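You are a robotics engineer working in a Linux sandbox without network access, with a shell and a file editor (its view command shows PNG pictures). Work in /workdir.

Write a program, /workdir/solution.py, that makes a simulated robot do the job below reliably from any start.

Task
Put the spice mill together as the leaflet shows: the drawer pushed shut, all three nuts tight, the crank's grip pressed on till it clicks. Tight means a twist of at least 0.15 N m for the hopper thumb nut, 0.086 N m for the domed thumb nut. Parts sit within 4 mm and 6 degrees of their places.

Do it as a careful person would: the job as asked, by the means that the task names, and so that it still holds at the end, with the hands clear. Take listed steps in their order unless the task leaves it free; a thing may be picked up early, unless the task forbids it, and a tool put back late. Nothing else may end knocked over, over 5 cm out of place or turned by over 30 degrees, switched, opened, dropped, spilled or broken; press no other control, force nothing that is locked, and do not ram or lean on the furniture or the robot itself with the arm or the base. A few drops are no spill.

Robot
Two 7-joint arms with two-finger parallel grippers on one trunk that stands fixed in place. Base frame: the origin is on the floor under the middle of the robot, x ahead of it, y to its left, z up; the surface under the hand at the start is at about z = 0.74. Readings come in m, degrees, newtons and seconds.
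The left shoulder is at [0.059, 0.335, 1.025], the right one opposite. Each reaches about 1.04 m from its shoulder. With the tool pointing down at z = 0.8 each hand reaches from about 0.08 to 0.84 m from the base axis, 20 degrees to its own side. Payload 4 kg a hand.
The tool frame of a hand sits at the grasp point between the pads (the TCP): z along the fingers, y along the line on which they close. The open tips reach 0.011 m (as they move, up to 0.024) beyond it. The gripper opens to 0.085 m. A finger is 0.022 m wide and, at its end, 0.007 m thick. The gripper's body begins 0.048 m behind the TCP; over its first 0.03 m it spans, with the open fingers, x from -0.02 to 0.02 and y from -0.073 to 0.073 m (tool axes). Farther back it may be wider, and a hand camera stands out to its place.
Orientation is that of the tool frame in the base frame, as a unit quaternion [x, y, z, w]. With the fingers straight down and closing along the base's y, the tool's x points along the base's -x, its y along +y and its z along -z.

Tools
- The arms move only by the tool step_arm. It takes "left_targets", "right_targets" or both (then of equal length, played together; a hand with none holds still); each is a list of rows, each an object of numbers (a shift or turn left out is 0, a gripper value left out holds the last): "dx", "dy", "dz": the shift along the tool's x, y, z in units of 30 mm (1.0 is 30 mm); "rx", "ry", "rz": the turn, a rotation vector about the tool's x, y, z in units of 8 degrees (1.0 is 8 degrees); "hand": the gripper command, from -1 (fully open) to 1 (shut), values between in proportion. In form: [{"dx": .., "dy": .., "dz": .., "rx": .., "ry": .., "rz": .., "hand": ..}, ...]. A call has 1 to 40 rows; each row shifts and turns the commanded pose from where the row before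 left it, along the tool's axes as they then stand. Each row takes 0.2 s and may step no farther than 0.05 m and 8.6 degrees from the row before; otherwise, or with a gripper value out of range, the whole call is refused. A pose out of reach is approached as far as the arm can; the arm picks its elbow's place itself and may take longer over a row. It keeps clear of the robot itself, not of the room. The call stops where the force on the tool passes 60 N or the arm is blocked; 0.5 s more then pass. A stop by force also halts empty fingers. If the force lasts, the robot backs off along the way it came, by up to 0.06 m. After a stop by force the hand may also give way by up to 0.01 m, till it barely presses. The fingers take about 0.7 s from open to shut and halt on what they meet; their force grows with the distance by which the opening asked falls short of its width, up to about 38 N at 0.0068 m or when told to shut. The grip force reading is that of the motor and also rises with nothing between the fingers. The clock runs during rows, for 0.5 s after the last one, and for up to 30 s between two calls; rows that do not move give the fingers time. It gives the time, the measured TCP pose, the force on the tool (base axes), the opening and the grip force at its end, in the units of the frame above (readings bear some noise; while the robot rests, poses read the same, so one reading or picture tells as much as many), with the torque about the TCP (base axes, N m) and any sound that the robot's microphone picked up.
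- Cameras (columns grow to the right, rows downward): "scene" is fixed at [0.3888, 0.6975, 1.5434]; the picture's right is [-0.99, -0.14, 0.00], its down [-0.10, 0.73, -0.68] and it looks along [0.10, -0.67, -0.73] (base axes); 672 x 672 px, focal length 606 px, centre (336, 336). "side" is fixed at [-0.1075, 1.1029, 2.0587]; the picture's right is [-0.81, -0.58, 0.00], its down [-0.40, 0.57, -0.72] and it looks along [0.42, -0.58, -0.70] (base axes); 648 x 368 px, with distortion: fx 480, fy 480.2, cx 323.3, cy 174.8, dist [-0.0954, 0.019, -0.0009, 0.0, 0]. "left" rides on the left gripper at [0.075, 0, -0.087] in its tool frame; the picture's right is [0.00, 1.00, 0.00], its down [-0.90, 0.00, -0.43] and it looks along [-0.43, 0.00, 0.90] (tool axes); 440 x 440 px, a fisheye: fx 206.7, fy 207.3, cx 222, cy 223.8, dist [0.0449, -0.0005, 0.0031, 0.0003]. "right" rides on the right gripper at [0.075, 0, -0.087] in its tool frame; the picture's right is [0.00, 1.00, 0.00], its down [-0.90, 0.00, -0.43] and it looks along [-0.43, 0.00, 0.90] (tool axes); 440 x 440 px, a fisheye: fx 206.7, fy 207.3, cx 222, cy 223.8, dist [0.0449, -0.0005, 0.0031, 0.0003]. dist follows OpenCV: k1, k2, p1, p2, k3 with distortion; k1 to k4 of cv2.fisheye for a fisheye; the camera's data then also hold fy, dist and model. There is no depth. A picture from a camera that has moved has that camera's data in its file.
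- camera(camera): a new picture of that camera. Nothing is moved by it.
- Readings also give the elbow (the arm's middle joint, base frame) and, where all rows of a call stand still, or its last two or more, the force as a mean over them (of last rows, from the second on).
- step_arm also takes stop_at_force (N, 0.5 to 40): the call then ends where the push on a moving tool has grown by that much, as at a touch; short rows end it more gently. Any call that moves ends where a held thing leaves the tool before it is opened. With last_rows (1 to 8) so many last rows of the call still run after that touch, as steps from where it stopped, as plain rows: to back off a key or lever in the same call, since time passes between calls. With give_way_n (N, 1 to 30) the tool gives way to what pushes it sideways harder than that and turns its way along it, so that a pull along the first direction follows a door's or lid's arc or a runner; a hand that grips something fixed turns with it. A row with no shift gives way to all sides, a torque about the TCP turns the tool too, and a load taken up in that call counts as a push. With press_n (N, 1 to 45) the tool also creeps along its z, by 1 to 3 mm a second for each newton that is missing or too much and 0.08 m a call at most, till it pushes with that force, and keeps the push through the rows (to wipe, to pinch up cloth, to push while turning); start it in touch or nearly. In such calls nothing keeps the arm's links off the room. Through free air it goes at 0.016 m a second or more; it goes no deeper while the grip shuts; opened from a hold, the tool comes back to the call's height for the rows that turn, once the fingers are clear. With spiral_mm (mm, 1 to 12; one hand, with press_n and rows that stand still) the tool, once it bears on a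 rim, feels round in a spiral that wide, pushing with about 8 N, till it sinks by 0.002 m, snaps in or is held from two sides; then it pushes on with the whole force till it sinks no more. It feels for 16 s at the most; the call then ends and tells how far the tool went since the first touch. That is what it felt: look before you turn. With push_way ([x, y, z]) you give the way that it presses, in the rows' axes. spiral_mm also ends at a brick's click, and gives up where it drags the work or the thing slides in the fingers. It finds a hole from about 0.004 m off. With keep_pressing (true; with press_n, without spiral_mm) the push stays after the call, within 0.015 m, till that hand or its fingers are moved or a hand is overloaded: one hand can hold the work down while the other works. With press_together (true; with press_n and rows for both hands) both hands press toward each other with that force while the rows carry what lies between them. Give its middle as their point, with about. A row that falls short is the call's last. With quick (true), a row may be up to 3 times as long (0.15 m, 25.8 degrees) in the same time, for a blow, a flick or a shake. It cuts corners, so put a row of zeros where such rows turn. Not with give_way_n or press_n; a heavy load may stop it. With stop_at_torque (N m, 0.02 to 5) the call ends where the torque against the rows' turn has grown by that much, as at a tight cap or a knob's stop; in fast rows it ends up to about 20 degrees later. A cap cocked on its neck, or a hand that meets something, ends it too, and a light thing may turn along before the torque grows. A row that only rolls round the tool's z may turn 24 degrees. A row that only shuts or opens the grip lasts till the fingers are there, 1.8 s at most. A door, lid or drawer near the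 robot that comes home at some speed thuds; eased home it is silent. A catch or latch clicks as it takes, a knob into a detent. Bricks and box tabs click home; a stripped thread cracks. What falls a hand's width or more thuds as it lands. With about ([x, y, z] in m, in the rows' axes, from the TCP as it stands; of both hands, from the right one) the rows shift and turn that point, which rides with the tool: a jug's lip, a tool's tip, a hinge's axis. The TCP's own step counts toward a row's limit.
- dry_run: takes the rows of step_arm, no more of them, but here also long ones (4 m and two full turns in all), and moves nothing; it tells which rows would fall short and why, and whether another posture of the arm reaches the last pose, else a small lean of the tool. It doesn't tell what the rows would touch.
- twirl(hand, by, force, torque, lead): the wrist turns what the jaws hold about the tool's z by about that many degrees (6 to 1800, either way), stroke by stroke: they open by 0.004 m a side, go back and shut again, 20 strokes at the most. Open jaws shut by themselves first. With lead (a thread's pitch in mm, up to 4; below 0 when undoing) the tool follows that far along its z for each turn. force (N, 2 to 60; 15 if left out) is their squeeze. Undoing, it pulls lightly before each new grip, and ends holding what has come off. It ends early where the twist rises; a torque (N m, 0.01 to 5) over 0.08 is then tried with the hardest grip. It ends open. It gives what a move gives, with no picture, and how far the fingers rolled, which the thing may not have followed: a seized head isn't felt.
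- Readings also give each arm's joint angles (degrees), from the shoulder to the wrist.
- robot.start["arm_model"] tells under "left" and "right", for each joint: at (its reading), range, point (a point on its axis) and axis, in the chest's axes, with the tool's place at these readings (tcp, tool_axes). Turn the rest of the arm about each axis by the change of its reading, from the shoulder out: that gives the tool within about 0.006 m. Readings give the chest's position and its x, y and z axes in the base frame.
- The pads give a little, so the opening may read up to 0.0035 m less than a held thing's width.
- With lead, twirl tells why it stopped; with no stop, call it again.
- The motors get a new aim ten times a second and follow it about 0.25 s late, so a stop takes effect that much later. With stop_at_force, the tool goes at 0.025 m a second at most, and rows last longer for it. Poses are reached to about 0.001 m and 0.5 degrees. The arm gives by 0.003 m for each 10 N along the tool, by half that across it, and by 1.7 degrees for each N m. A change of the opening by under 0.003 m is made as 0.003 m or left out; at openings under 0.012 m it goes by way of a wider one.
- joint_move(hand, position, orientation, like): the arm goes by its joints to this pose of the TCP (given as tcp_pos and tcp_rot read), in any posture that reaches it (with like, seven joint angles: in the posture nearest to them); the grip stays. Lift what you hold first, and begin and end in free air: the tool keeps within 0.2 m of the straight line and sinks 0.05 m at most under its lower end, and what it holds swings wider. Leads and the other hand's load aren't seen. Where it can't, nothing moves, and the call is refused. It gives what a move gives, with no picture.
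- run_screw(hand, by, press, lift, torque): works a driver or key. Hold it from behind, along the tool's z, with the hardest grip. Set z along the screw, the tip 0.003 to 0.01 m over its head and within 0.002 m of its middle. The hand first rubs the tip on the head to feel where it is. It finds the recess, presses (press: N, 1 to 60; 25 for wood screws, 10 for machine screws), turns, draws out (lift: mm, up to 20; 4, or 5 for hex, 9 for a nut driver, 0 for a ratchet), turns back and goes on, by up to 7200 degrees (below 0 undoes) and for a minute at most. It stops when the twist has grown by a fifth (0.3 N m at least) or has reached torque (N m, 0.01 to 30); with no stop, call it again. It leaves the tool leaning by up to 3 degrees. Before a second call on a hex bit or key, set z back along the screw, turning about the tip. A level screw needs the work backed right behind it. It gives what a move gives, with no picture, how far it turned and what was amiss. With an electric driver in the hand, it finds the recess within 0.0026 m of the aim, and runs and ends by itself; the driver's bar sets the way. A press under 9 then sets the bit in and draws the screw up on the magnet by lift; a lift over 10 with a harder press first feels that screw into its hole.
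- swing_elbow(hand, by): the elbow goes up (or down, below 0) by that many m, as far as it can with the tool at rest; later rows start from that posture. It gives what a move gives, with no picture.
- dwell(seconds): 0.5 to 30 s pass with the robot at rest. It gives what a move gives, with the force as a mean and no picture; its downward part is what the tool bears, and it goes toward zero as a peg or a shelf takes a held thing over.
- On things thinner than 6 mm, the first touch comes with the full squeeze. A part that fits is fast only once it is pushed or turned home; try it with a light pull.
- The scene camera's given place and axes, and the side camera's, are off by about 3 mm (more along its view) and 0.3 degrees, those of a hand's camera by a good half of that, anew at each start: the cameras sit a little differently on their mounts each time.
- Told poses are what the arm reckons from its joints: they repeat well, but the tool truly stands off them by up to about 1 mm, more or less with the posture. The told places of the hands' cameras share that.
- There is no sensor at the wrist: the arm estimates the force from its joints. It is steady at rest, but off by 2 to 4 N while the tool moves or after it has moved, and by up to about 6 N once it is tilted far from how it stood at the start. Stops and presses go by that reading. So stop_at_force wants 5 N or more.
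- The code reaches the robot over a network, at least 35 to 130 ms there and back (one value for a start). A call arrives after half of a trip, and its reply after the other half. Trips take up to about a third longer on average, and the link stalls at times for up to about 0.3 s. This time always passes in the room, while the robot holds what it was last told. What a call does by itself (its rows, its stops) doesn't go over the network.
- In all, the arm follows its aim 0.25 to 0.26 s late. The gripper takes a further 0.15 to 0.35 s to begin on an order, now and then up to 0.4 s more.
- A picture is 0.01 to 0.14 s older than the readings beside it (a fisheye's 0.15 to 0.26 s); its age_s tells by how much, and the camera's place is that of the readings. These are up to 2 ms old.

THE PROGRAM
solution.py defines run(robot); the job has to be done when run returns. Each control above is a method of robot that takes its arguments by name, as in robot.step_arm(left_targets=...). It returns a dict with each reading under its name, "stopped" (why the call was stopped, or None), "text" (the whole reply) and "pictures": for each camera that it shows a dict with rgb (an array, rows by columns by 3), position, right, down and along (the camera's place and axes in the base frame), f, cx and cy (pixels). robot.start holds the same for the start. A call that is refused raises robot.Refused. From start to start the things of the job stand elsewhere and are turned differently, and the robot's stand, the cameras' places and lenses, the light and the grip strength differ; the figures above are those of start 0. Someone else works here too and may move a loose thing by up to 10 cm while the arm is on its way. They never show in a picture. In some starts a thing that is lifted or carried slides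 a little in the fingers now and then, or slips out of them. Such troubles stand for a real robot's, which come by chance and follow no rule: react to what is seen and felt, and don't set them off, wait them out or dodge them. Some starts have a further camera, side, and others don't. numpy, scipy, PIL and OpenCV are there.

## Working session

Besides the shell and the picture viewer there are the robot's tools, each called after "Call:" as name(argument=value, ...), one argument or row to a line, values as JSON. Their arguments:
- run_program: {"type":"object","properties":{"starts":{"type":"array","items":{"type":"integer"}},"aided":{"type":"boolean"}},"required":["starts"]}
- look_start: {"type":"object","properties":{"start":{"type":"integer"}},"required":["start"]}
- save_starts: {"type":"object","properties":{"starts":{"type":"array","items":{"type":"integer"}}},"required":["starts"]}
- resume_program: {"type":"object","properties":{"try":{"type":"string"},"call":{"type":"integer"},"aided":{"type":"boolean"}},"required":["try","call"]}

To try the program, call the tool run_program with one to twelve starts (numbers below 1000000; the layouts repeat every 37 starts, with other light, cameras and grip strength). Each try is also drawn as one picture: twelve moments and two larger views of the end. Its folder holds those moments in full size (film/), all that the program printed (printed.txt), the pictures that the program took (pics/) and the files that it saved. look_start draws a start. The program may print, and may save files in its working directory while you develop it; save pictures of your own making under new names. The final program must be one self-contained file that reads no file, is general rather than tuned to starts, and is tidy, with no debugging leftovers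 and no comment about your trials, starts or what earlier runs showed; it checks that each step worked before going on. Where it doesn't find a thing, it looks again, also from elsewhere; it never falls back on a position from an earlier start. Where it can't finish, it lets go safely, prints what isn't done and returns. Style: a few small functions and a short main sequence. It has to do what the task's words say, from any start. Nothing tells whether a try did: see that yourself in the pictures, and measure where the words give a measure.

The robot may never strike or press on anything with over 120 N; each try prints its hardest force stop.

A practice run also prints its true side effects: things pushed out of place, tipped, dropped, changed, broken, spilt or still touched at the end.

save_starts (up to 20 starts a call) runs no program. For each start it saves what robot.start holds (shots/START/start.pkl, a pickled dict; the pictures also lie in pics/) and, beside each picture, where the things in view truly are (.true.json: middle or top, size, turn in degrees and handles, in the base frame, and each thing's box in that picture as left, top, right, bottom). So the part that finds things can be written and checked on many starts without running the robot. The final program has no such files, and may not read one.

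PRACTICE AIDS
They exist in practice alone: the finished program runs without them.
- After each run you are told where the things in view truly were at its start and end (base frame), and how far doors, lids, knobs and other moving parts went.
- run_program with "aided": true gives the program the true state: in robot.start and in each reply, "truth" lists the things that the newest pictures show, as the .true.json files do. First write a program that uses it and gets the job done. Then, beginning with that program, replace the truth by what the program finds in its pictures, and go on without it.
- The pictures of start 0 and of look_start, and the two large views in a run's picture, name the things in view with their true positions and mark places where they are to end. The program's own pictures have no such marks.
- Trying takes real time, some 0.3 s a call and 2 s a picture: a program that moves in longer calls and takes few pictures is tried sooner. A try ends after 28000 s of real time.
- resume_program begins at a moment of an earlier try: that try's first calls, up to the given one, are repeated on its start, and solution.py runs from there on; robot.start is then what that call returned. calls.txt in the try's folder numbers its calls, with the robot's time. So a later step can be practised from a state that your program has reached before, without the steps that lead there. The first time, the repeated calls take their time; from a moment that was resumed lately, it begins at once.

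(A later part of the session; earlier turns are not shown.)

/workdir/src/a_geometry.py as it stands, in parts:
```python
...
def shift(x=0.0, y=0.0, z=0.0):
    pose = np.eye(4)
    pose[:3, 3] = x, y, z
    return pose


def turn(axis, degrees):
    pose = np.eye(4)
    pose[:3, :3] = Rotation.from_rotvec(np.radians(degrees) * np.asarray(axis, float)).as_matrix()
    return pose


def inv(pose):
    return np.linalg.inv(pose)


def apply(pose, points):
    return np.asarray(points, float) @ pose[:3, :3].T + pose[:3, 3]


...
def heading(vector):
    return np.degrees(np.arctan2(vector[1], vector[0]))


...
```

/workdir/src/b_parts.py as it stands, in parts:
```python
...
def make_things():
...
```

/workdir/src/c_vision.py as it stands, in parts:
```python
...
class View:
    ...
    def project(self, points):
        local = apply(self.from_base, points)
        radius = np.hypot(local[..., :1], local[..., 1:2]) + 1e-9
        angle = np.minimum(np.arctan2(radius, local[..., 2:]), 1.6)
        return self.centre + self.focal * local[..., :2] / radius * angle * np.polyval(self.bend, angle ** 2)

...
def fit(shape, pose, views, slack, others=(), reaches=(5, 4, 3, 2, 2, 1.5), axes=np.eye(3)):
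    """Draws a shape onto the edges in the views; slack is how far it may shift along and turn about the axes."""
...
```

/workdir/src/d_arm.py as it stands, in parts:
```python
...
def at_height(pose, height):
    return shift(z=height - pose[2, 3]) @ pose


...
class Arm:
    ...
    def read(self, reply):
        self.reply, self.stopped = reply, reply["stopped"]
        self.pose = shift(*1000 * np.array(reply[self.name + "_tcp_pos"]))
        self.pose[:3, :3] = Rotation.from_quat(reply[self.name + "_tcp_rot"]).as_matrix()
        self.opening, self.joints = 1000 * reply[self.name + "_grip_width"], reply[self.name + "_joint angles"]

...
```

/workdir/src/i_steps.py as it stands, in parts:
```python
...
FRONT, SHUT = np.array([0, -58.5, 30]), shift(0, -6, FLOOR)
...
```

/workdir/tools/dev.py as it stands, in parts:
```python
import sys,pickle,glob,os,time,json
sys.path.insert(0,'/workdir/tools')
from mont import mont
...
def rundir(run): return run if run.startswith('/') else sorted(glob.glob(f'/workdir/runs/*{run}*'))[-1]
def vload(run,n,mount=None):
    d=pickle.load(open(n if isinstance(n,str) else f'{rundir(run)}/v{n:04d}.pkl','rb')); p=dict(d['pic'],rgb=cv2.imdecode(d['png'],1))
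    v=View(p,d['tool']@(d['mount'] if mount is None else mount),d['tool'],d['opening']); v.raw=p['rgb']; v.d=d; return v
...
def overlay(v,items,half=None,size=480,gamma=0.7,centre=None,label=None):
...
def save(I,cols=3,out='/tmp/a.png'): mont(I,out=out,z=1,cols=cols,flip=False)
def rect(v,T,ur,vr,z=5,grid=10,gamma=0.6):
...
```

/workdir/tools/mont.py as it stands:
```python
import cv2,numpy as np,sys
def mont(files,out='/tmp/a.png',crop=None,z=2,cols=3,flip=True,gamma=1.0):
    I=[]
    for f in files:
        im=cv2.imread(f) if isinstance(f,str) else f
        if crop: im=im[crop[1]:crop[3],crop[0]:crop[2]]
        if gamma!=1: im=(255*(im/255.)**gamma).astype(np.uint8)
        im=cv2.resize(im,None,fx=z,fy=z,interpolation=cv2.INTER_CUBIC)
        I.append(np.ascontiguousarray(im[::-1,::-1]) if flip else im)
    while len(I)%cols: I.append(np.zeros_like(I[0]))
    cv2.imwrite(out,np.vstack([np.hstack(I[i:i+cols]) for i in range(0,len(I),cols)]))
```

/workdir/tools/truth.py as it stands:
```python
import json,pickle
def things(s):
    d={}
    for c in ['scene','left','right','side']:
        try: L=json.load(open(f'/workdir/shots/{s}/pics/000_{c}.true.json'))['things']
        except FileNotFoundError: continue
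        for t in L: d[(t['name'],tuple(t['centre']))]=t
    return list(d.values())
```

Call:
run_program(
  starts=[27,35,30,0,1,2,3,4],
  aided=true,
)

```text
start 27: the program ran to its end; ended at 214 s after 131 calls; force stops 0; side effects: none; picture: runs/027_start27/film.png
truly, at the start (base frame, m): mill case middle [0.523, -0.019, 0.794], turned -91.0 degrees; mill drawer middle [0.498, 0.271, 0.774], turned -177.0 degrees; grinding ring middle [0.625, 0.145, 0.76], turned -179.0 degrees; mill spindle middle [0.509, 0.113, 0.795], turned -50.0 degrees; hopper middle [0.576, -0.21, 0.779], turned -91.0 degrees; mill crank middle [0.407, -0.185, 0.77], turned -91.0 degrees; hopper thumb nut middle [0.681, -0.225, 0.748], turned -2.0 degrees; hopper thumb nut middle [0.651, -0.107, 0.76], turned 159.0 degrees; domed thumb nut middle [0.344, -0.267, 0.762], turned -105.0 degrees; crank grip middle [0.47, -0.133, 0.765], turned -21.0 degrees; grey work board middle [0.488, -0.019, 0.75], turned -91.0 degrees; leaflet middle [0.811, 0.095, 0.873], turned -90.0 degrees
truly, at the end (base frame, m): mill case middle [0.531, -0.02, 0.794], turned -90.0 degrees; mill drawer middle [0.517, -0.02, 0.782], turned -90.0 degrees; grinding ring middle [0.625, 0.145, 0.76], turned -179.0 degrees; mill spindle middle [0.509, 0.113, 0.795], turned -50.0 degrees; hopper middle [0.576, -0.21, 0.779], turned -91.0 degrees; mill crank middle [0.407, -0.185, 0.77], turned -91.0 degrees; hopper thumb nut middle [0.681, -0.225, 0.748], turned -2.0 degrees; hopper thumb nut middle [0.651, -0.107, 0.76], turned 159.0 degrees; domed thumb nut middle [0.344, -0.267, 0.762], turned -105.0 degrees; crank grip middle [0.47, -0.131, 0.764], turned 14.0 degrees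; grey work board middle [0.488, -0.019, 0.75], turned -91.0 degrees; leaflet middle [0.811, 0.095, 0.873], turned -90.0 degrees

start 35: the program ran to its end; ended at 198 s after 119 calls; force stops 0; side effects: none; picture: runs/027_start35/film.png
truly, at the start (base frame, m): mill case middle [0.474, -0.006, 0.794], turned -87.0 degrees; mill drawer middle [0.344, 0.167, 0.774], turned 33.0 degrees; grinding ring middle [0.54, 0.309, 0.756], turned 105.0 degrees; mill spindle middle [0.476, 0.134, 0.795], turned 99.0 degrees; hopper middle [0.54, -0.193, 0.779], turned -87.0 degrees; mill crank middle [0.369, -0.18, 0.77], turned -87.0 degrees; hopper thumb nut middle [0.324, -0.225, 0.76], turned 41.0 degrees; hopper thumb nut middle [0.38, -0.353, 0.748], turned -160.0 degrees; domed thumb nut middle [0.441, -0.297, 0.762], turned 103.0 degrees; crank grip middle [0.626, -0.031, 0.752], turned 12.0 degrees; leaflet middle [0.766, -0.142, 0.873], turned -87.0 degrees; grey work board middle [0.439, -0.008, 0.75], turned -87.0 degrees
truly, at the end (base frame, m): mill case middle [0.478, -0.006, 0.794], turned -87.0 degrees; mill drawer middle [0.464, -0.007, 0.782], turned -87.0 degrees; grinding ring middle [0.54, 0.309, 0.756], turned 105.0 degrees; mill spindle middle [0.476, 0.134, 0.795], turned 99.0 degrees; hopper middle [0.54, -0.193, 0.779], turned -87.0 degrees; mill crank middle [0.369, -0.18, 0.77], turned -87.0 degrees; hopper thumb nut middle [0.324, -0.225, 0.76], turned 41.0 degrees; hopper thumb nut middle [0.38, -0.353, 0.748], turned -160.0 degrees; domed thumb nut middle [0.441, -0.297, 0.762], turned 103.0 degrees; crank grip middle [0.626, -0.031, 0.752], turned 12.0 degrees; grey work board middle [0.439, -0.008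, 0.75], turned -87.0 degrees; leaflet middle [0.766, -0.142, 0.873], turned -87.0 degrees

start 30: the program ran to its end; ended at 519 s after 373 calls; force stops 0; side effects: none; picture: runs/027_start30/film.png
truly, at the start (base frame, m): mill case middle [0.563, 0.018, 0.794], turned -106.0 degrees; mill drawer middle [0.346, 0.154, 0.774], turned -49.0 degrees; grinding ring middle [0.524, 0.248, 0.76], turned -69.0 degrees; mill spindle middle [0.599, 0.212, 0.795], turned 151.0 degrees; hopper middle [0.541, -0.212, 0.779], turned -89.0 degrees; mill crank middle [0.351, -0.151, 0.77], turned -92.0 degrees; hopper thumb nut middle [0.461, -0.148, 0.76], turned -94.0 degrees; hopper thumb nut middle [0.38, -0.374, 0.748], turned -146.0 degrees; domed thumb nut middle [0.438, 0.033, 0.762], turned 158.0 degrees; crank grip middle [0.249, -0.351, 0.752], turned -24.0 degrees; grey work board middle [0.437, 0.013, 0.75], turned -92.0 degrees; leaflet middle [0.792, -0.122, 0.873], turned -91.0 degrees
truly, at the end (base frame, m): mill case middle [0.524, -0.053, 0.794], turned -180.0 degrees; mill drawer middle [0.525, -0.039, 0.782], turned -180.0 degrees; grinding ring middle [0.524, 0.248, 0.76], turned -69.0 degrees; mill spindle middle [0.599, 0.212, 0.795], turned 151.0 degrees; hopper middle [0.541, -0.212, 0.779], turned -89.0 degrees; mill crank middle [0.351, -0.151, 0.77], turned -92.0 degrees; hopper thumb nut middle [0.461, -0.148, 0.76], turned -94.0 degrees; hopper thumb nut middle [0.38, -0.374, 0.748], turned -146.0 degrees; domed thumb nut middle [0.438, 0.033, 0.762], turned 158.0 degrees; crank grip middle [0.249, -0.351, 0.752], turned -24.0 degrees; grey work board middle [0.437, 0.013, 0.75], turned -92.0 degrees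; leaflet middle [0.792, -0.122, 0.873], turned -91.0 degrees

start 0: the program ran to its end; ended at 1331 s after 1016 calls; force stops 0; side effects: none; picture: runs/027_start0/film.png
truly, at the start (base frame, m): mill case middle [0.664, 0.124, 0.794], turned 76.0 degrees; mill drawer middle [0.685, 0.33, 0.774], turned -3.0 degrees; grinding ring middle [0.624, 0.007, 0.76], turned 91.0 degrees; mill spindle middle [0.6, 0.378, 0.795], turned 96.0 degrees; hopper middle [0.63, -0.166, 0.779], turned -96.0 degrees; mill crank middle [0.457, -0.038, 0.77], turned -96.0 degrees; hopper thumb nut middle [0.367, 0.11, 0.751], turned -96.0 degrees; hopper thumb nut middle [0.406, 0.167, 0.76], turned -137.0 degrees; domed thumb nut middle [0.492, 0.161, 0.762], turned -119.0 degrees; crank grip middle [0.529, -0.124, 0.765], turned 111.0 degrees; grey work board middle [0.553, 0.12, 0.75], turned -96.0 degrees
truly, at the end (base frame, m): mill case middle [0.547, 0.075, 0.794], turned 144.0 degrees; mill drawer middle [0.484, 0.273, 0.774], turned -20.0 degrees; grinding ring middle [0.624, 0.007, 0.76], turned 91.0 degrees; mill spindle middle [0.6, 0.378, 0.795], turned 96.0 degrees; hopper middle [0.63, -0.166, 0.779], turned -96.0 degrees; mill crank middle [0.457, -0.038, 0.77], turned -96.0 degrees; hopper thumb nut middle [0.367, 0.11, 0.751], turned -96.0 degrees; hopper thumb nut middle [0.406, 0.167, 0.76], turned -137.0 degrees; domed thumb nut middle [0.492, 0.161, 0.762], turned -119.0 degrees; crank grip middle [0.531, -0.123, 0.764], turned 76.0 degrees; grey work board middle [0.553, 0.12, 0.75], turned -96.0 degrees; leaflet middle [0.882, 0.125, 0.873], turned -91.0 degrees; impeller middle [0.529, -0.695, 0.758], turned -90.0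 degrees

start 1: the program ran to its end; ended at 389 s after 260 calls; force stops 0; side effects: none; picture: runs/027_start1/film.png
truly, at the start (base frame, m): mill case middle [0.56, 0.15, 0.794], turned -90.0 degrees; mill drawer middle [0.481, 0.351, 0.774], turned 67.0 degrees; grinding ring middle [0.699, 0.374, 0.756], turned -16.0 degrees; mill spindle middle [0.431, 0.211, 0.795], turned -176.0 degrees; hopper middle [0.59, -0.054, 0.779], turned -99.0 degrees; mill crank middle [0.447, -0.018, 0.77], turned -90.0 degrees; hopper thumb nut middle [0.744, 0.114, 0.748], turned 89.0 degrees; hopper thumb nut middle [0.486, 0.003, 0.76], turned -37.0 degrees; domed thumb nut middle [0.49, -0.094, 0.762], turned -168.0 degrees; crank grip middle [0.442, -0.228, 0.753], turned -140.0 degrees; grey work board middle [0.525, 0.149, 0.75], turned -90.0 degrees
truly, at the end (base frame, m): mill case middle [0.539, 0.113, 0.794], turned -97.0 degrees; mill drawer middle [0.525, 0.114, 0.782], turned -97.0 degrees; grinding ring middle [0.699, 0.374, 0.756], turned -16.0 degrees; mill spindle middle [0.431, 0.211, 0.795], turned -176.0 degrees; hopper middle [0.59, -0.054, 0.779], turned -99.0 degrees; mill crank middle [0.447, -0.018, 0.77], turned -90.0 degrees; hopper thumb nut middle [0.744, 0.114, 0.748], turned 89.0 degrees; hopper thumb nut middle [0.486, 0.003, 0.76], turned -37.0 degrees; domed thumb nut middle [0.49, -0.094, 0.762], turned -168.0 degrees; crank grip middle [0.442, -0.228, 0.753], turned -140.0 degrees; grey work board middle [0.525, 0.149, 0.75], turned -90.0 degrees; impeller middle [0.529, -0.645, 0.758], turned -90.0 degrees; impeller thumb nut middle [0.629, -0.59, 0.754], turned -90.0 degrees

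start 2: the program ran to its end; ended at 294 s after 198 calls; force stops 0; side effects: none; picture: runs/027_start2/film.png
truly, at the start (base frame, m): mill case middle [0.578, 0.143, 0.794], turned -90.0 degrees; mill drawer middle [0.402, 0.262, 0.774], turned -39.0 degrees; grinding ring middle [0.605, 0.023, 0.76], turned -108.0 degrees; mill spindle middle [0.753, 0.208, 0.775], turned -163.0 degrees; hopper middle [0.611, -0.089, 0.779], turned -8.0 degrees; mill crank middle [0.464, -0.024, 0.77], turned -90.0 degrees; hopper thumb nut middle [0.576, 0.264, 0.76], turned 4.0 degrees; hopper thumb nut middle [0.405, -0.147, 0.76], turned -83.0 degrees; domed thumb nut middle [0.473, -0.255, 0.75], turned -168.0 degrees; crank grip middle [0.56, -0.259, 0.753], turned 102.0 degrees; grey work board middle [0.543, 0.143, 0.75], turned -90.0 degrees
truly, at the end (base frame, m): mill case middle [0.501, 0.112, 0.794], turned -89.0 degrees; mill drawer middle [0.487, 0.112, 0.782], turned -89.0 degrees; grinding ring middle [0.605, 0.023, 0.76], turned -108.0 degrees; mill spindle middle [0.753, 0.208, 0.775], turned -163.0 degrees; hopper middle [0.611, -0.089, 0.779], turned -8.0 degrees; mill crank middle [0.464, -0.024, 0.77], turned -90.0 degrees; hopper thumb nut middle [0.576, 0.264, 0.76], turned 4.0 degrees; hopper thumb nut middle [0.405, -0.147, 0.76], turned -83.0 degrees; domed thumb nut middle [0.473, -0.255, 0.75], turned -168.0 degrees; crank grip middle [0.56, -0.259, 0.753], turned 102.0 degrees; grey work board middle [0.543, 0.143, 0.75], turned -90.0 degrees; impeller middle [0.529, -0.695, 0.758], turned -90.0 degrees

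start 3: the program ran to its end; ended at 957 s after 709 calls; force stops 0; side effects: none; picture: runs/027_start3/film.png
truly, at the start (base frame, m): mill case middle [0.514, -0.008, 0.794], turned -22.0 degrees; mill drawer middle [0.466, 0.163, 0.774], turned -102.0 degrees; grinding ring middle [0.781, 0.219, 0.754], turned 158.0 degrees; mill spindle middle [0.688, 0.036, 0.795], turned -145.0 degrees; hopper middle [0.746, -0.092, 0.779], turned -102.0 degrees; mill crank middle [0.512, -0.179, 0.77], turned -91.0 degrees; hopper thumb nut middle [0.43, -0.179, 0.76], turned -97.0 degrees; hopper thumb nut middle [0.782, -0.228, 0.748], turned 108.0 degrees; domed thumb nut middle [0.563, -0.372, 0.75], turned 18.0 degrees; crank grip middle [0.43, -0.13, 0.765], turned -169.0 degrees; grey work board middle [0.594, -0.014, 0.75], turned -91.0 degrees
truly, at the end (base frame, m): mill case middle [0.555, 0.128, 0.794], turned 8.0 degrees; mill drawer middle [0.619, -0.206, 0.774], turned 79.0 degrees; grinding ring middle [0.782, 0.219, 0.754], turned 158.0 degrees; mill spindle middle [0.688, 0.036, 0.795], turned -145.0 degrees; hopper middle [0.746, -0.092, 0.779], turned -102.0 degrees; mill crank middle [0.512, -0.179, 0.77], turned -91.0 degrees; hopper thumb nut middle [0.43, -0.179, 0.76], turned -97.0 degrees; hopper thumb nut middle [0.782, -0.228, 0.748], turned 108.0 degrees; domed thumb nut middle [0.563, -0.372, 0.75], turned 18.0 degrees; crank grip middle [0.429, -0.126, 0.766], turned 102.0 degrees; grey work board middle [0.594, -0.014, 0.75], turned -91.0 degrees; leaflet middle [0.939, -0.113, 0.873], turned -96.0 degrees

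start 4: the program ran to its end; ended at 635 s after 470 calls; force stops 0; side effects: none; picture: runs/027_start4/film.png
truly, at the start (base frame, m): mill case middle [0.559, 0.001, 0.794], turned -91.0 degrees; mill drawer middle [0.525, 0.182, 0.774], turned -14.0 degrees; grinding ring middle [0.529, -0.114, 0.76], turned -1.0 degrees; mill spindle middle [0.65, 0.214, 0.795], turned -106.0 degrees; hopper middle [0.552, -0.32, 0.776], turned -32.0 degrees; mill crank middle [0.441, -0.164, 0.77], turned -91.0 degrees; hopper thumb nut middle [0.427, -0.286, 0.76], turned -27.0 degrees; hopper thumb nut middle [0.741, 0.029, 0.748], turned -111.0 degrees; domed thumb nut middle [0.373, -0.157, 0.762], turned 140.0 degrees; crank grip middle [0.676, -0.011, 0.764], turned 15.0 degrees; grey work board middle [0.524, 0.001, 0.75], turned -91.0 degrees
truly, at the end (base frame, m): mill case middle [0.64, -0.002, 0.794], turned -90.0 degrees; mill drawer middle [0.626, -0.001, 0.782], turned -90.0 degrees; grinding ring middle [0.529, -0.114, 0.76], turned -1.0 degrees; mill spindle middle [0.65, 0.214, 0.795], turned -106.0 degrees; hopper middle [0.552, -0.32, 0.776], turned -32.0 degrees; mill crank middle [0.441, -0.164, 0.77], turned -91.0 degrees; hopper thumb nut middle [0.427, -0.286, 0.76], turned -27.0 degrees; hopper thumb nut middle [0.741, 0.029, 0.748], turned -111.0 degrees; domed thumb nut middle [0.373, -0.157, 0.762], turned 140.0 degrees; crank grip middle [0.748, -0.001, 0.753], turned 43.0 degrees; grey work board middle [0.524, 0.001, 0.75], turned -91.0 degrees; leaflet middle [0.899, 0.099, 0.873], turned -95.0 degrees
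```

```bash
cd /workdir; cut -c1-170 runs/027_start27/log.txt; for s in 30 0 3 4 1; do echo "== $s"; grep -E "TROUBLE|GAVE|CRASH|openness|plan_site|drawer out|FAILED" runs/027_start$s/log.txt | cut -c1-190| head -32; done
```

```text
[0 0s] STEP stand the case in reach
[62 75s] search case [523.7 -19.4 752. ] yaw -90.7 tilt 0.0 0.69 err [ 1.1 -0.8  0.4] tilt 0 dyaw 0.3 
[62 75s] search drawer [498.8 261.2 752. ] yaw -176.7 tilt 0.0 0.61 err [-0.1 -1.2  0.1] tilt 0 dyaw 0.3 
[62 75s] search hopper [ 576.1 -210.   752. ] yaw 89.3 tilt 0.0 0.72 err [-0.1  0.3  0.3] tilt 0 dyaw 0.3 
[62 75s] search grip [ 485.8 -139.4  761.1] yaw 160.6 tilt 79.0 to 159 0.81 err [-1.  -0.2 -0.6] tilt 78 yaw -21.0 
[62 75s] search domed nut [ 343.3 -267.1  752. ] yaw 0.0 tilt 0.0 0.77 err [-0.6  0.1  0.7] tilt 0 yaw -105.0 
[62 75s] search crank [ 406.9 -142.9  760. ] yaw -90.8 tilt 0.0 0.71 err [-0.6 -0.1 -0.2] tilt 0 dyaw 0.2 
[62 75s] search ring [625.6 144.3 752. ] yaw 0.1 tilt 0.0 0.69 err [ 0.8 -0.5 -0.1] tilt 0 yaw -179.0 
[62 75s] search spindle [509.  112.6 752. ] yaw -0.1 tilt 0.0 0.65 err [ 0.2 -0.2 -0.3] tilt 0 yaw -50.0 
[62 75s] search first nut [ 651.3 -107.1  752. ] yaw -0.0 tilt 0.0 0.70 err [0.5 0.1 0.7] tilt 0 yaw 159.0 
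[62 75s] search second nut [ 680.9 -225.1  740. ] yaw 0.0 tilt 0.0 0.66 err [0.1 0.  0.7] tilt 0 yaw -2.0 
[67 110s] confirm case 0.54 moved [ 0.3 -0.5 -0. ] 0.1 err [ 1.4 -1.3  0.4] tilt 0 dyaw 0.4 
[67 110s] openness 0.61
[72 119s] confirm case 0.61 moved [-1.   1.7 -0. ] 0.1 err [0.4 0.4 0.4] tilt 0 dyaw 0.3 
[72 119s] openness 0.09
[72 119s] plan_site stay [] 6s
[72 119s] checkpoint 01
[72 119s] STEP slide the drawer in
[72 119s] pick drawer left [498.8 261.2 752. ] yaw -176.7 tilt 0.0
[81 140s] confirm drawer 0.61 moved [ 0.1  0.9 -0. ] 0.2 err [ 0.  -0.3  0.1] tilt 0 dyaw 0.1 
[83 142s] confirm drawer 0.61 moved [-0.2 -0.  -0. ] 0.1 err [-0.2 -0.3  0.1] tilt 0 dyaw 0.1 
[88 148s] in hand drawer [-0.8 -0.1  0.1] [ 0.3 -0.7  0.1] support 0.57 200 w 4.8 err [-0.2 -0.4 -0. ] tilt 0 dyaw 0.2
[92 155s] in hand drawer [-0.  -0.2  0.1] [ 0.4  0.1 -0.1] support 0.65 199 w 4.8 err [ 0.7  0.1 -0.3] tilt 1 dyaw -0.7
[92 155s] confirm case 0.57 moved [ 0.6 -1.2 -0. ] 0.2 err [ 1.  -0.8  0.4] tilt 0 dyaw 0.5 
[94 157s] in hand drawer [ 0.1 -0.1  0. ] [ 0.   0.1 -0. ] support 0.66 199 w 4.8 err [ 0.   0.8 -0.4] tilt 1 dyaw -0.6
[94 157s] confirm case 0.60 moved [ 0.2  0.4 -0. ] 0.1 err [ 1.2 -0.4  0.4] tilt 0 dyaw 0.6 
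[97 160s] in hand drawer [-0.1 -0.2  0.2] [ 0.2 -0.2 -0. ] support 0.52 200 w 4.8 err [0.3 0.5 0.1] tilt 1 dyaw -0.5
[97 160s] confirm case 0.59 moved [-0.4 -0.3  0. ] 0.1 err [ 0.8 -0.7  0.4] tilt 0 dyaw 0.5 
[99 163s] in hand drawer [ 0.1  0.1 -0. ] [-0.   0.1 -0.1] support 0.36 201 w 4.8 err [ 0.1  0.6 -0.4] tilt 1 dyaw -0.4
[99 163s] confirm case 0.58 moved [ 0.1  0.4 -0. ] 0.1 err [ 0.9 -0.3  0.4] tilt 0 dyaw 0.4 
[101 166s] in hand drawer [ 0.1  0.  -0. ] [ 0.1 -0.1 -0.1] support 0.26 199 w 4.8 err [-0.1  0.1 -0.1] tilt 1 dyaw -0.4
[101 166s] confirm case 0.56 moved [-0.3 -0.3 -0. ] 0.1 err [ 0.6 -0.6  0.4] tilt 0 dyaw 0.3 
[103 170s] checkpoint 02
[103 170s] STEP push the drawer shut
[109 183s] confirm case 0.57 moved [-0.6 -1.1 -0. ] 0.5 err [-0.  -1.7  0.4] tilt 0 dyaw -0.2 
[109 183s] drawer out 42 err [-1.  -1.5  0.1] tilt 0 dyaw -1.2
[120 199s] confirm case 0.68 moved [ 4.8 -0.3 -0. ] 1.4 err [1.7 0.  0.4] tilt 0 dyaw 0.1 
[120 199s] drawer out 6 err [-5.3 -1.   0.1] tilt 0 dyaw 0.1
[131 214s] confirm case 0.54 moved [ 3.8  0.7 -0. ] 0.2 err [ 0.5 -0.3  0.4] tilt 0 dyaw 0.3 
[131 214s] drawer out -1 err [ 0.5 -0.3  0.1] tilt 0 dyaw 0.3
[131 214s] checkpoint 03
[131 214s] END
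== 30
[67 111s] openness 0.86
[72 121s] openness 0.97
[72 121s] plan_site [525.9 -19.9 752. ] yaw 178.0 tilt 0.0 [] 8s
[93 152s] plan_site stay [] 7s
[143 218s] TROUBLE the drawer did not go into the case ['insert_drawer']
[200 285s] openness 0.11
[205 292s] openness 1.18
[205 292s] plan_site [525.3 -34.9 752. ] yaw 178.0 tilt 0.0 [] 7s
[230 335s] plan_site stay [] 6s
[276 393s] drawer out 41 err [-0.3  0.4  0.1] tilt 0 dyaw -0.4
[288 414s] drawer out 4 err [-0.3  5.1  0.1] tilt 0 dyaw 0.2
[299 426s] drawer out 5 err [-0.6  6.7  0.1] tilt 0 dyaw 0.1
[310 440s] drawer out 4 err [-1.3  5.1  0.1] tilt 0 dyaw 0.2
[316 448s] TROUBLE the drawer is not shut ['shut_drawer']
[362 506s] drawer out 4 err [-0.8  4.   0.1] tilt 0 dyaw 0.3
[373 519s] drawer out -1 err [-1.6 -1.7  0.1] tilt 0 dyaw 0.3
== 0
[67 118s] confirm case 0.45 moved [0. 0. 0.] 0.0 err [-0.1  0.4  0.4] tilt 0 dyaw -0.1 FAILED
[67 118s] TROUBLE the sides of the case could not be seen ['place_case', 'find_front']
[116 180s] confirm case 0.46 moved [0. 0. 0.] 0.0 err [-0.7 -0.2  0.4] tilt 0 dyaw -0.2 FAILED
[116 180s] TROUBLE the sides of the case could not be seen ['place_case', 'find_front']
[160 231s] confirm second nut 0.37 moved [0. 0. 0.] 0.0 err [-2.4 -1.3  0.3] tilt 90 yaw -96.0 FAILED
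[199 289s] openness 0.09
[199 289s] plan_site [547.6  74.9 752. ] yaw 144.0 tilt 0.0 [] 5s
[220 320s] plan_site stay [] 5s
[231 342s] TROUBLE the drawer slipped out of the fingers ['insert_drawer', 'fetch', 'set_aside', 'pick', 'rise', 'line', 'follow', 'check_load']
[410 579s] TROUBLE the drawer could not be made ready ['insert_drawer', 'fetch']
[537 743s] TROUBLE the drawer slipped out of the fingers ['insert_drawer', 'fetch', 'set_aside', 'pick', 'rise', 'line', 'follow', 'check_load']
[686 919s] TROUBLE the drawer could not be made ready ['insert_drawer', 'fetch']
[726 963s] confirm second nut 0.39 moved [0. 0. 0.] 0.0 err [-39.7 -57.3  -0.3] tilt 90 yaw -96.0 FAILED
[867 1157s] TROUBLE the drawer could not be made ready ['insert_drawer', 'fetch']
[1016 1330s] TROUBLE the drawer could not be made ready ['insert_drawer', 'fetch']
[1016 1330s] GAVE UP slide the drawer in
== 3
[67 112s] openness 0.05
[76 131s] confirm case 0.39 moved [0. 0. 0.] 0.0 err [-0.6 -1.3  0.4] tilt 0 dyaw -179.9 FAILED
[76 131s] plan_site [503.5   2.4 752. ] yaw -60.9 tilt 0.0 [] 5s
[97 160s] plan_site stay [] 5s
[147 218s] TROUBLE the drawer did not go into the case ['insert_drawer']
[200 278s] openness 0.88
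[209 293s] openness 0.94
[209 293s] plan_site [564.   31.4 752. ] yaw -150.9 tilt 0.0 [] 5s
[230 321s] plan_site stay [] 5s
[284 395s] TROUBLE the drawer did not go into the case ['insert_drawer']
[386 522s] TROUBLE the drawer did not go into the case ['insert_drawer']
[443 594s] openness 0.21
[448 605s] openness 1.14
[448 605s] plan_site [578.5   1.2 752. ] yaw 14.1 tilt 0.0 [] 4s
[469 633s] plan_site stay [] 4s
[519 694s] TROUBLE the drawer did not go into the case ['insert_drawer']
[576 772s] openness 0.61
[581 782s] openness 0.21
[581 782s] plan_site stay [] 4s
[631 845s] TROUBLE the drawer did not go into the case ['insert_drawer']
[688 914s] confirm case 0.43 moved [0. 0. 0.] 0.0 err [1.3 0.2 0.4] tilt 0 dyaw -0.3 FAILED
[698 936s] openness 0.20
[698 936s] plan_site [519.7  77.2 752. ] yaw -150.9 tilt 0.0 [] 4s
[709 957s] TROUBLE the case slipped out of the fingers ['insert_drawer', 'place_case', 'pick', 'rise', 'line', 'follow', 'check_load']
[709 957s] GAVE UP slide the drawer in
== 4
[67 117s] openness 0.74
[72 127s] confirm case 0.44 moved [0. 0. 0.] 0.0 err [ 4.2 -1.4  0.4] tilt 0 dyaw -0.5 FAILED
[72 127s] plan_site stay [] 6s
[108 186s] drawer out 42 err [ 1.5 -1.5  0.1] tilt 0 dyaw 0.3
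[119 201s] drawer out 5 err [-5.6 -2.2  0.1] tilt 0 dyaw -0.0
[130 215s] drawer out 3 err [-1.9 -1.3  0.1] tilt 0 dyaw -0.3
[141 230s] drawer out 3 err [-2.2 -1.5  0.1] tilt 0 dyaw -0.5
[147 240s] TROUBLE the drawer is not shut ['shut_drawer']
[192 290s] drawer out 5 err [-1.4 -1.1  0.1] tilt 0 dyaw -0.6
[203 302s] drawer out 5 err [-1.4 -1.1  0.1] tilt 0 dyaw -0.8
[214 314s] drawer out 3 err [ 0.7 -1.2  0.1] tilt 0 dyaw -0.9
[225 326s] drawer out 5 err [-1.3 -1.   0.1] tilt 0 dyaw -0.5
[231 334s] TROUBLE the drawer is not shut ['shut_drawer']
[275 383s] confirm grip 0.21 moved [0. 0. 0.] 0.0 err [-70.4 -12.1  14. ] tilt 90 yaw 43.0 FAILED
[280 394s] drawer out 4 err [-0.3 -0.8  0.1] tilt 0 dyaw 0.0
[291 406s] drawer out 5 err [-0.8 -0.9  0.1] tilt 0 dyaw -0.3
[302 418s] drawer out 5 err [-0.3 -1.3  0.1] tilt 0 dyaw -0.3
[313 430s] drawer out 4 err [ 0.5 -1.2  0.1] tilt 0 dyaw -0.1
[319 438s] TROUBLE the drawer is not shut ['shut_drawer']
[363 488s] confirm second nut 0.46 moved [0. 0. 0.] 0.0 err [ 0.7 -0.4  0.7] tilt 0 yaw -111.0 FAILED
[368 502s] drawer out 5 err [-1.3 -1.1  0.1] tilt 0 dyaw -0.1
[379 515s] drawer out 2 err [ 6.8 -1.5  0.1] tilt 0 dyaw -0.5
[390 527s] drawer out 5 err [-1.1 -0.5  0.1] tilt 0 dyaw -0.5
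[401 539s] drawer out 3 err [ 1.6 -1.1  0.1] tilt 0 dyaw -0.1
[407 548s] TROUBLE the drawer is not shut ['shut_drawer']
[451 597s] confirm second nut 0.45 moved [0. 0. 0.] 0.0 err [ 0.3 -0.6  0.7] tilt 0 yaw -111.0 FAILED
[470 634s] drawer out -1 err [ 1.5 -1.5  0.1] tilt 0 dyaw -0.5
== 1
[67 115s] openness 1.06
[76 132s] openness 0.07
[76 132s] plan_site [480.6 118.9 752. ] yaw -89.8 tilt 0.0 [] 5s
[101 173s] plan_site stay [] 7s
[155 248s] TROUBLE the drawer did not go into the case ['insert_drawer']
[208 308s] openness 0.73
[217 324s] openness 0.28
[217 324s] plan_site stay [] 6s
[249 373s] drawer out 42 err [1.1 0.2 0.1] tilt 0 dyaw -0.2
[260 388s] drawer out -1 err [1.3 1.1 0.1] tilt 0 dyaw -0.6
```

```bash
cd /workdir; cat > /tmp/t.py <<'E'
import sys,re; sys.path.insert(0,'/workdir/tools')
from dev import *
T=make_things(); I=[]
for s in (27,35,30,0,1,2,3,4):
    run=f'027_start{s}'; L=open(rundir(run)+'/log.txt').read()
    for n,val in re.findall(r'\[(\d+) \d+s\] openness (\S+)',L)[:4]:
        v=vload(run,int(n)); p=v.d['poses']['case']; tr=[x for x in v.d['truth'] if x['name']=='mill case'][0]
        p=shift(*np.array(tr['centre'][:2])*1000,752)@turn(Z,tr['yaw']); e=apply(inv(p),v.eye)
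        k=int(np.rint((heading(e)+90)/90))%4
        im=rect(v,p@turn(Z,90*k)@shift(0,-58.5,0)@turn(X,90),(-80,80),(-10,70),z=2,grid=1000)
        cv2.putText(im,f'{s} {["front","side","back","side"][k]} {val}',(4,24),0,0.5,(0,255,255),1); I.append(im)
save(I,cols=4)
E
python3 /tmp/t.py
```

```text
(no output)
```

View /tmp/a.png

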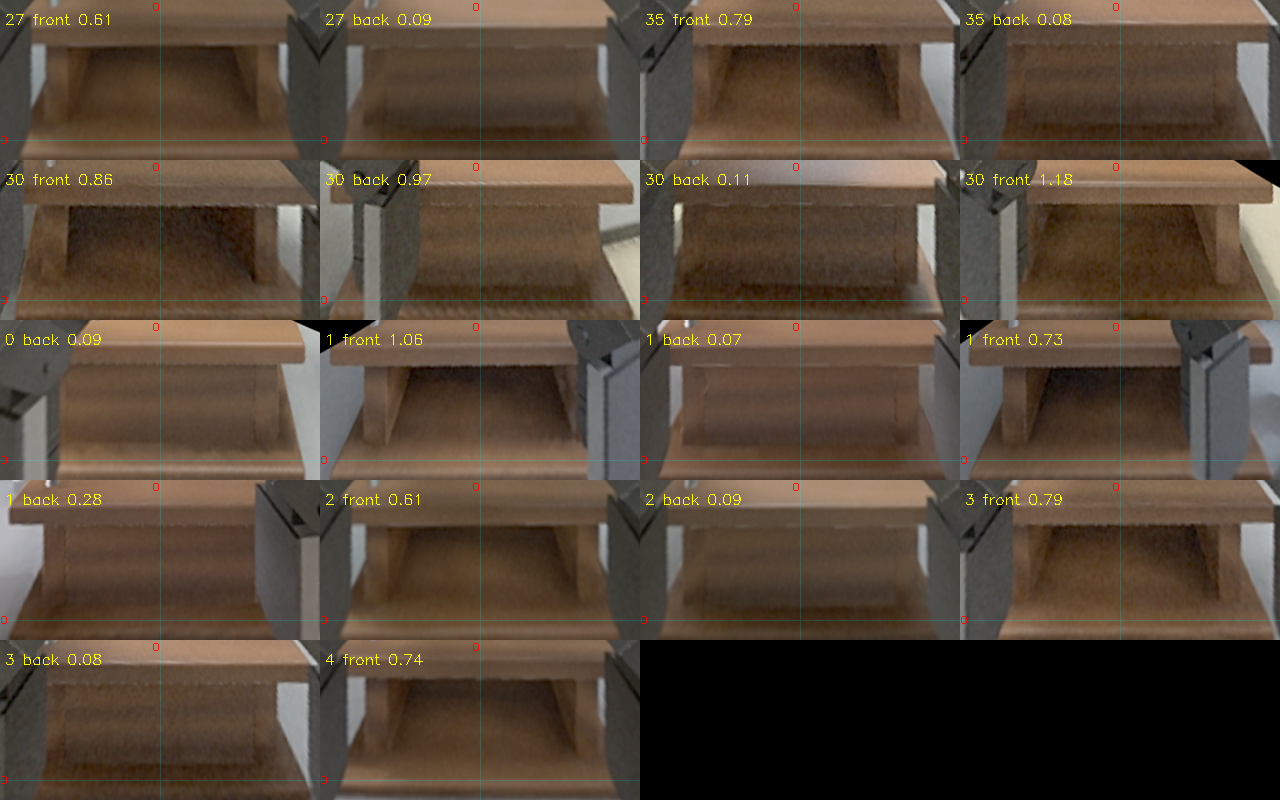

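```bash
cd /workdir; sed -i "s#^def rundir(run).*#def rundir(run): return run if run.startswith('/') else sorted(glob.glob(f'/workdir/runs/*{run}'))[-1]#" tools/dev.py
cat >> tools/dev.py <<'E'
def tpose(v,name,T=make_things()):
    N={'case':'mill case','drawer':'mill drawer','ring':'grinding ring','spindle':'mill spindle','hopper':'hopper','crank':'mill crank','first nut':'hopper thumb nut','second nut':'hopper thumb nut','domed nut':'domed thumb nut','grip':'crank grip'}
    m=[x for x in v.d['truth'] if x['name']==N[name]]; b=v.d['poses'][name]
    if not m: return None
    x=min(m,key=lambda x:0 if b is None else np.linalg.norm(np.array(x['centre'])*1000-b[:3,3]))
    return shift(*np.array(x['centre'])*1000)@turn(Z,x['yaw'])@shift(*-T[name].shape.middle)
def logged(run,pat): return re.findall(r'\[(\d+) \d+s\] '+pat,open(rundir(run)+'/log.txt').read())
E
cat > /tmp/t.py <<'E'
import sys,re; sys.path.insert(0,'/workdir/tools')
from dev import *
T=make_things(); I=[]
for s,ks in ((27,(1,2)),(30,(1,)),(4,(1,2,4))):
    run=f'027_start{s}'; M=logged(run,r'drawer out (\S+)')
    for k in ks:
        n,val=M[k]; v=vload(run,int(n)); p=at_height(tpose(v,'case'),752); p=fit(T['case'].shape,p,[v],[4,4,.01,.01,.01,3])
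        I.append(overlay(v,[(T['case'].shape,p),(T['drawer'].shape,p@SHUT)],size=420,half=75,centre=v.project(apply(p,FRONT)),label=f'{s} {val}'))
save(I,cols=3)
E
python3 /tmp/t.py
```

```text
(no output)
```

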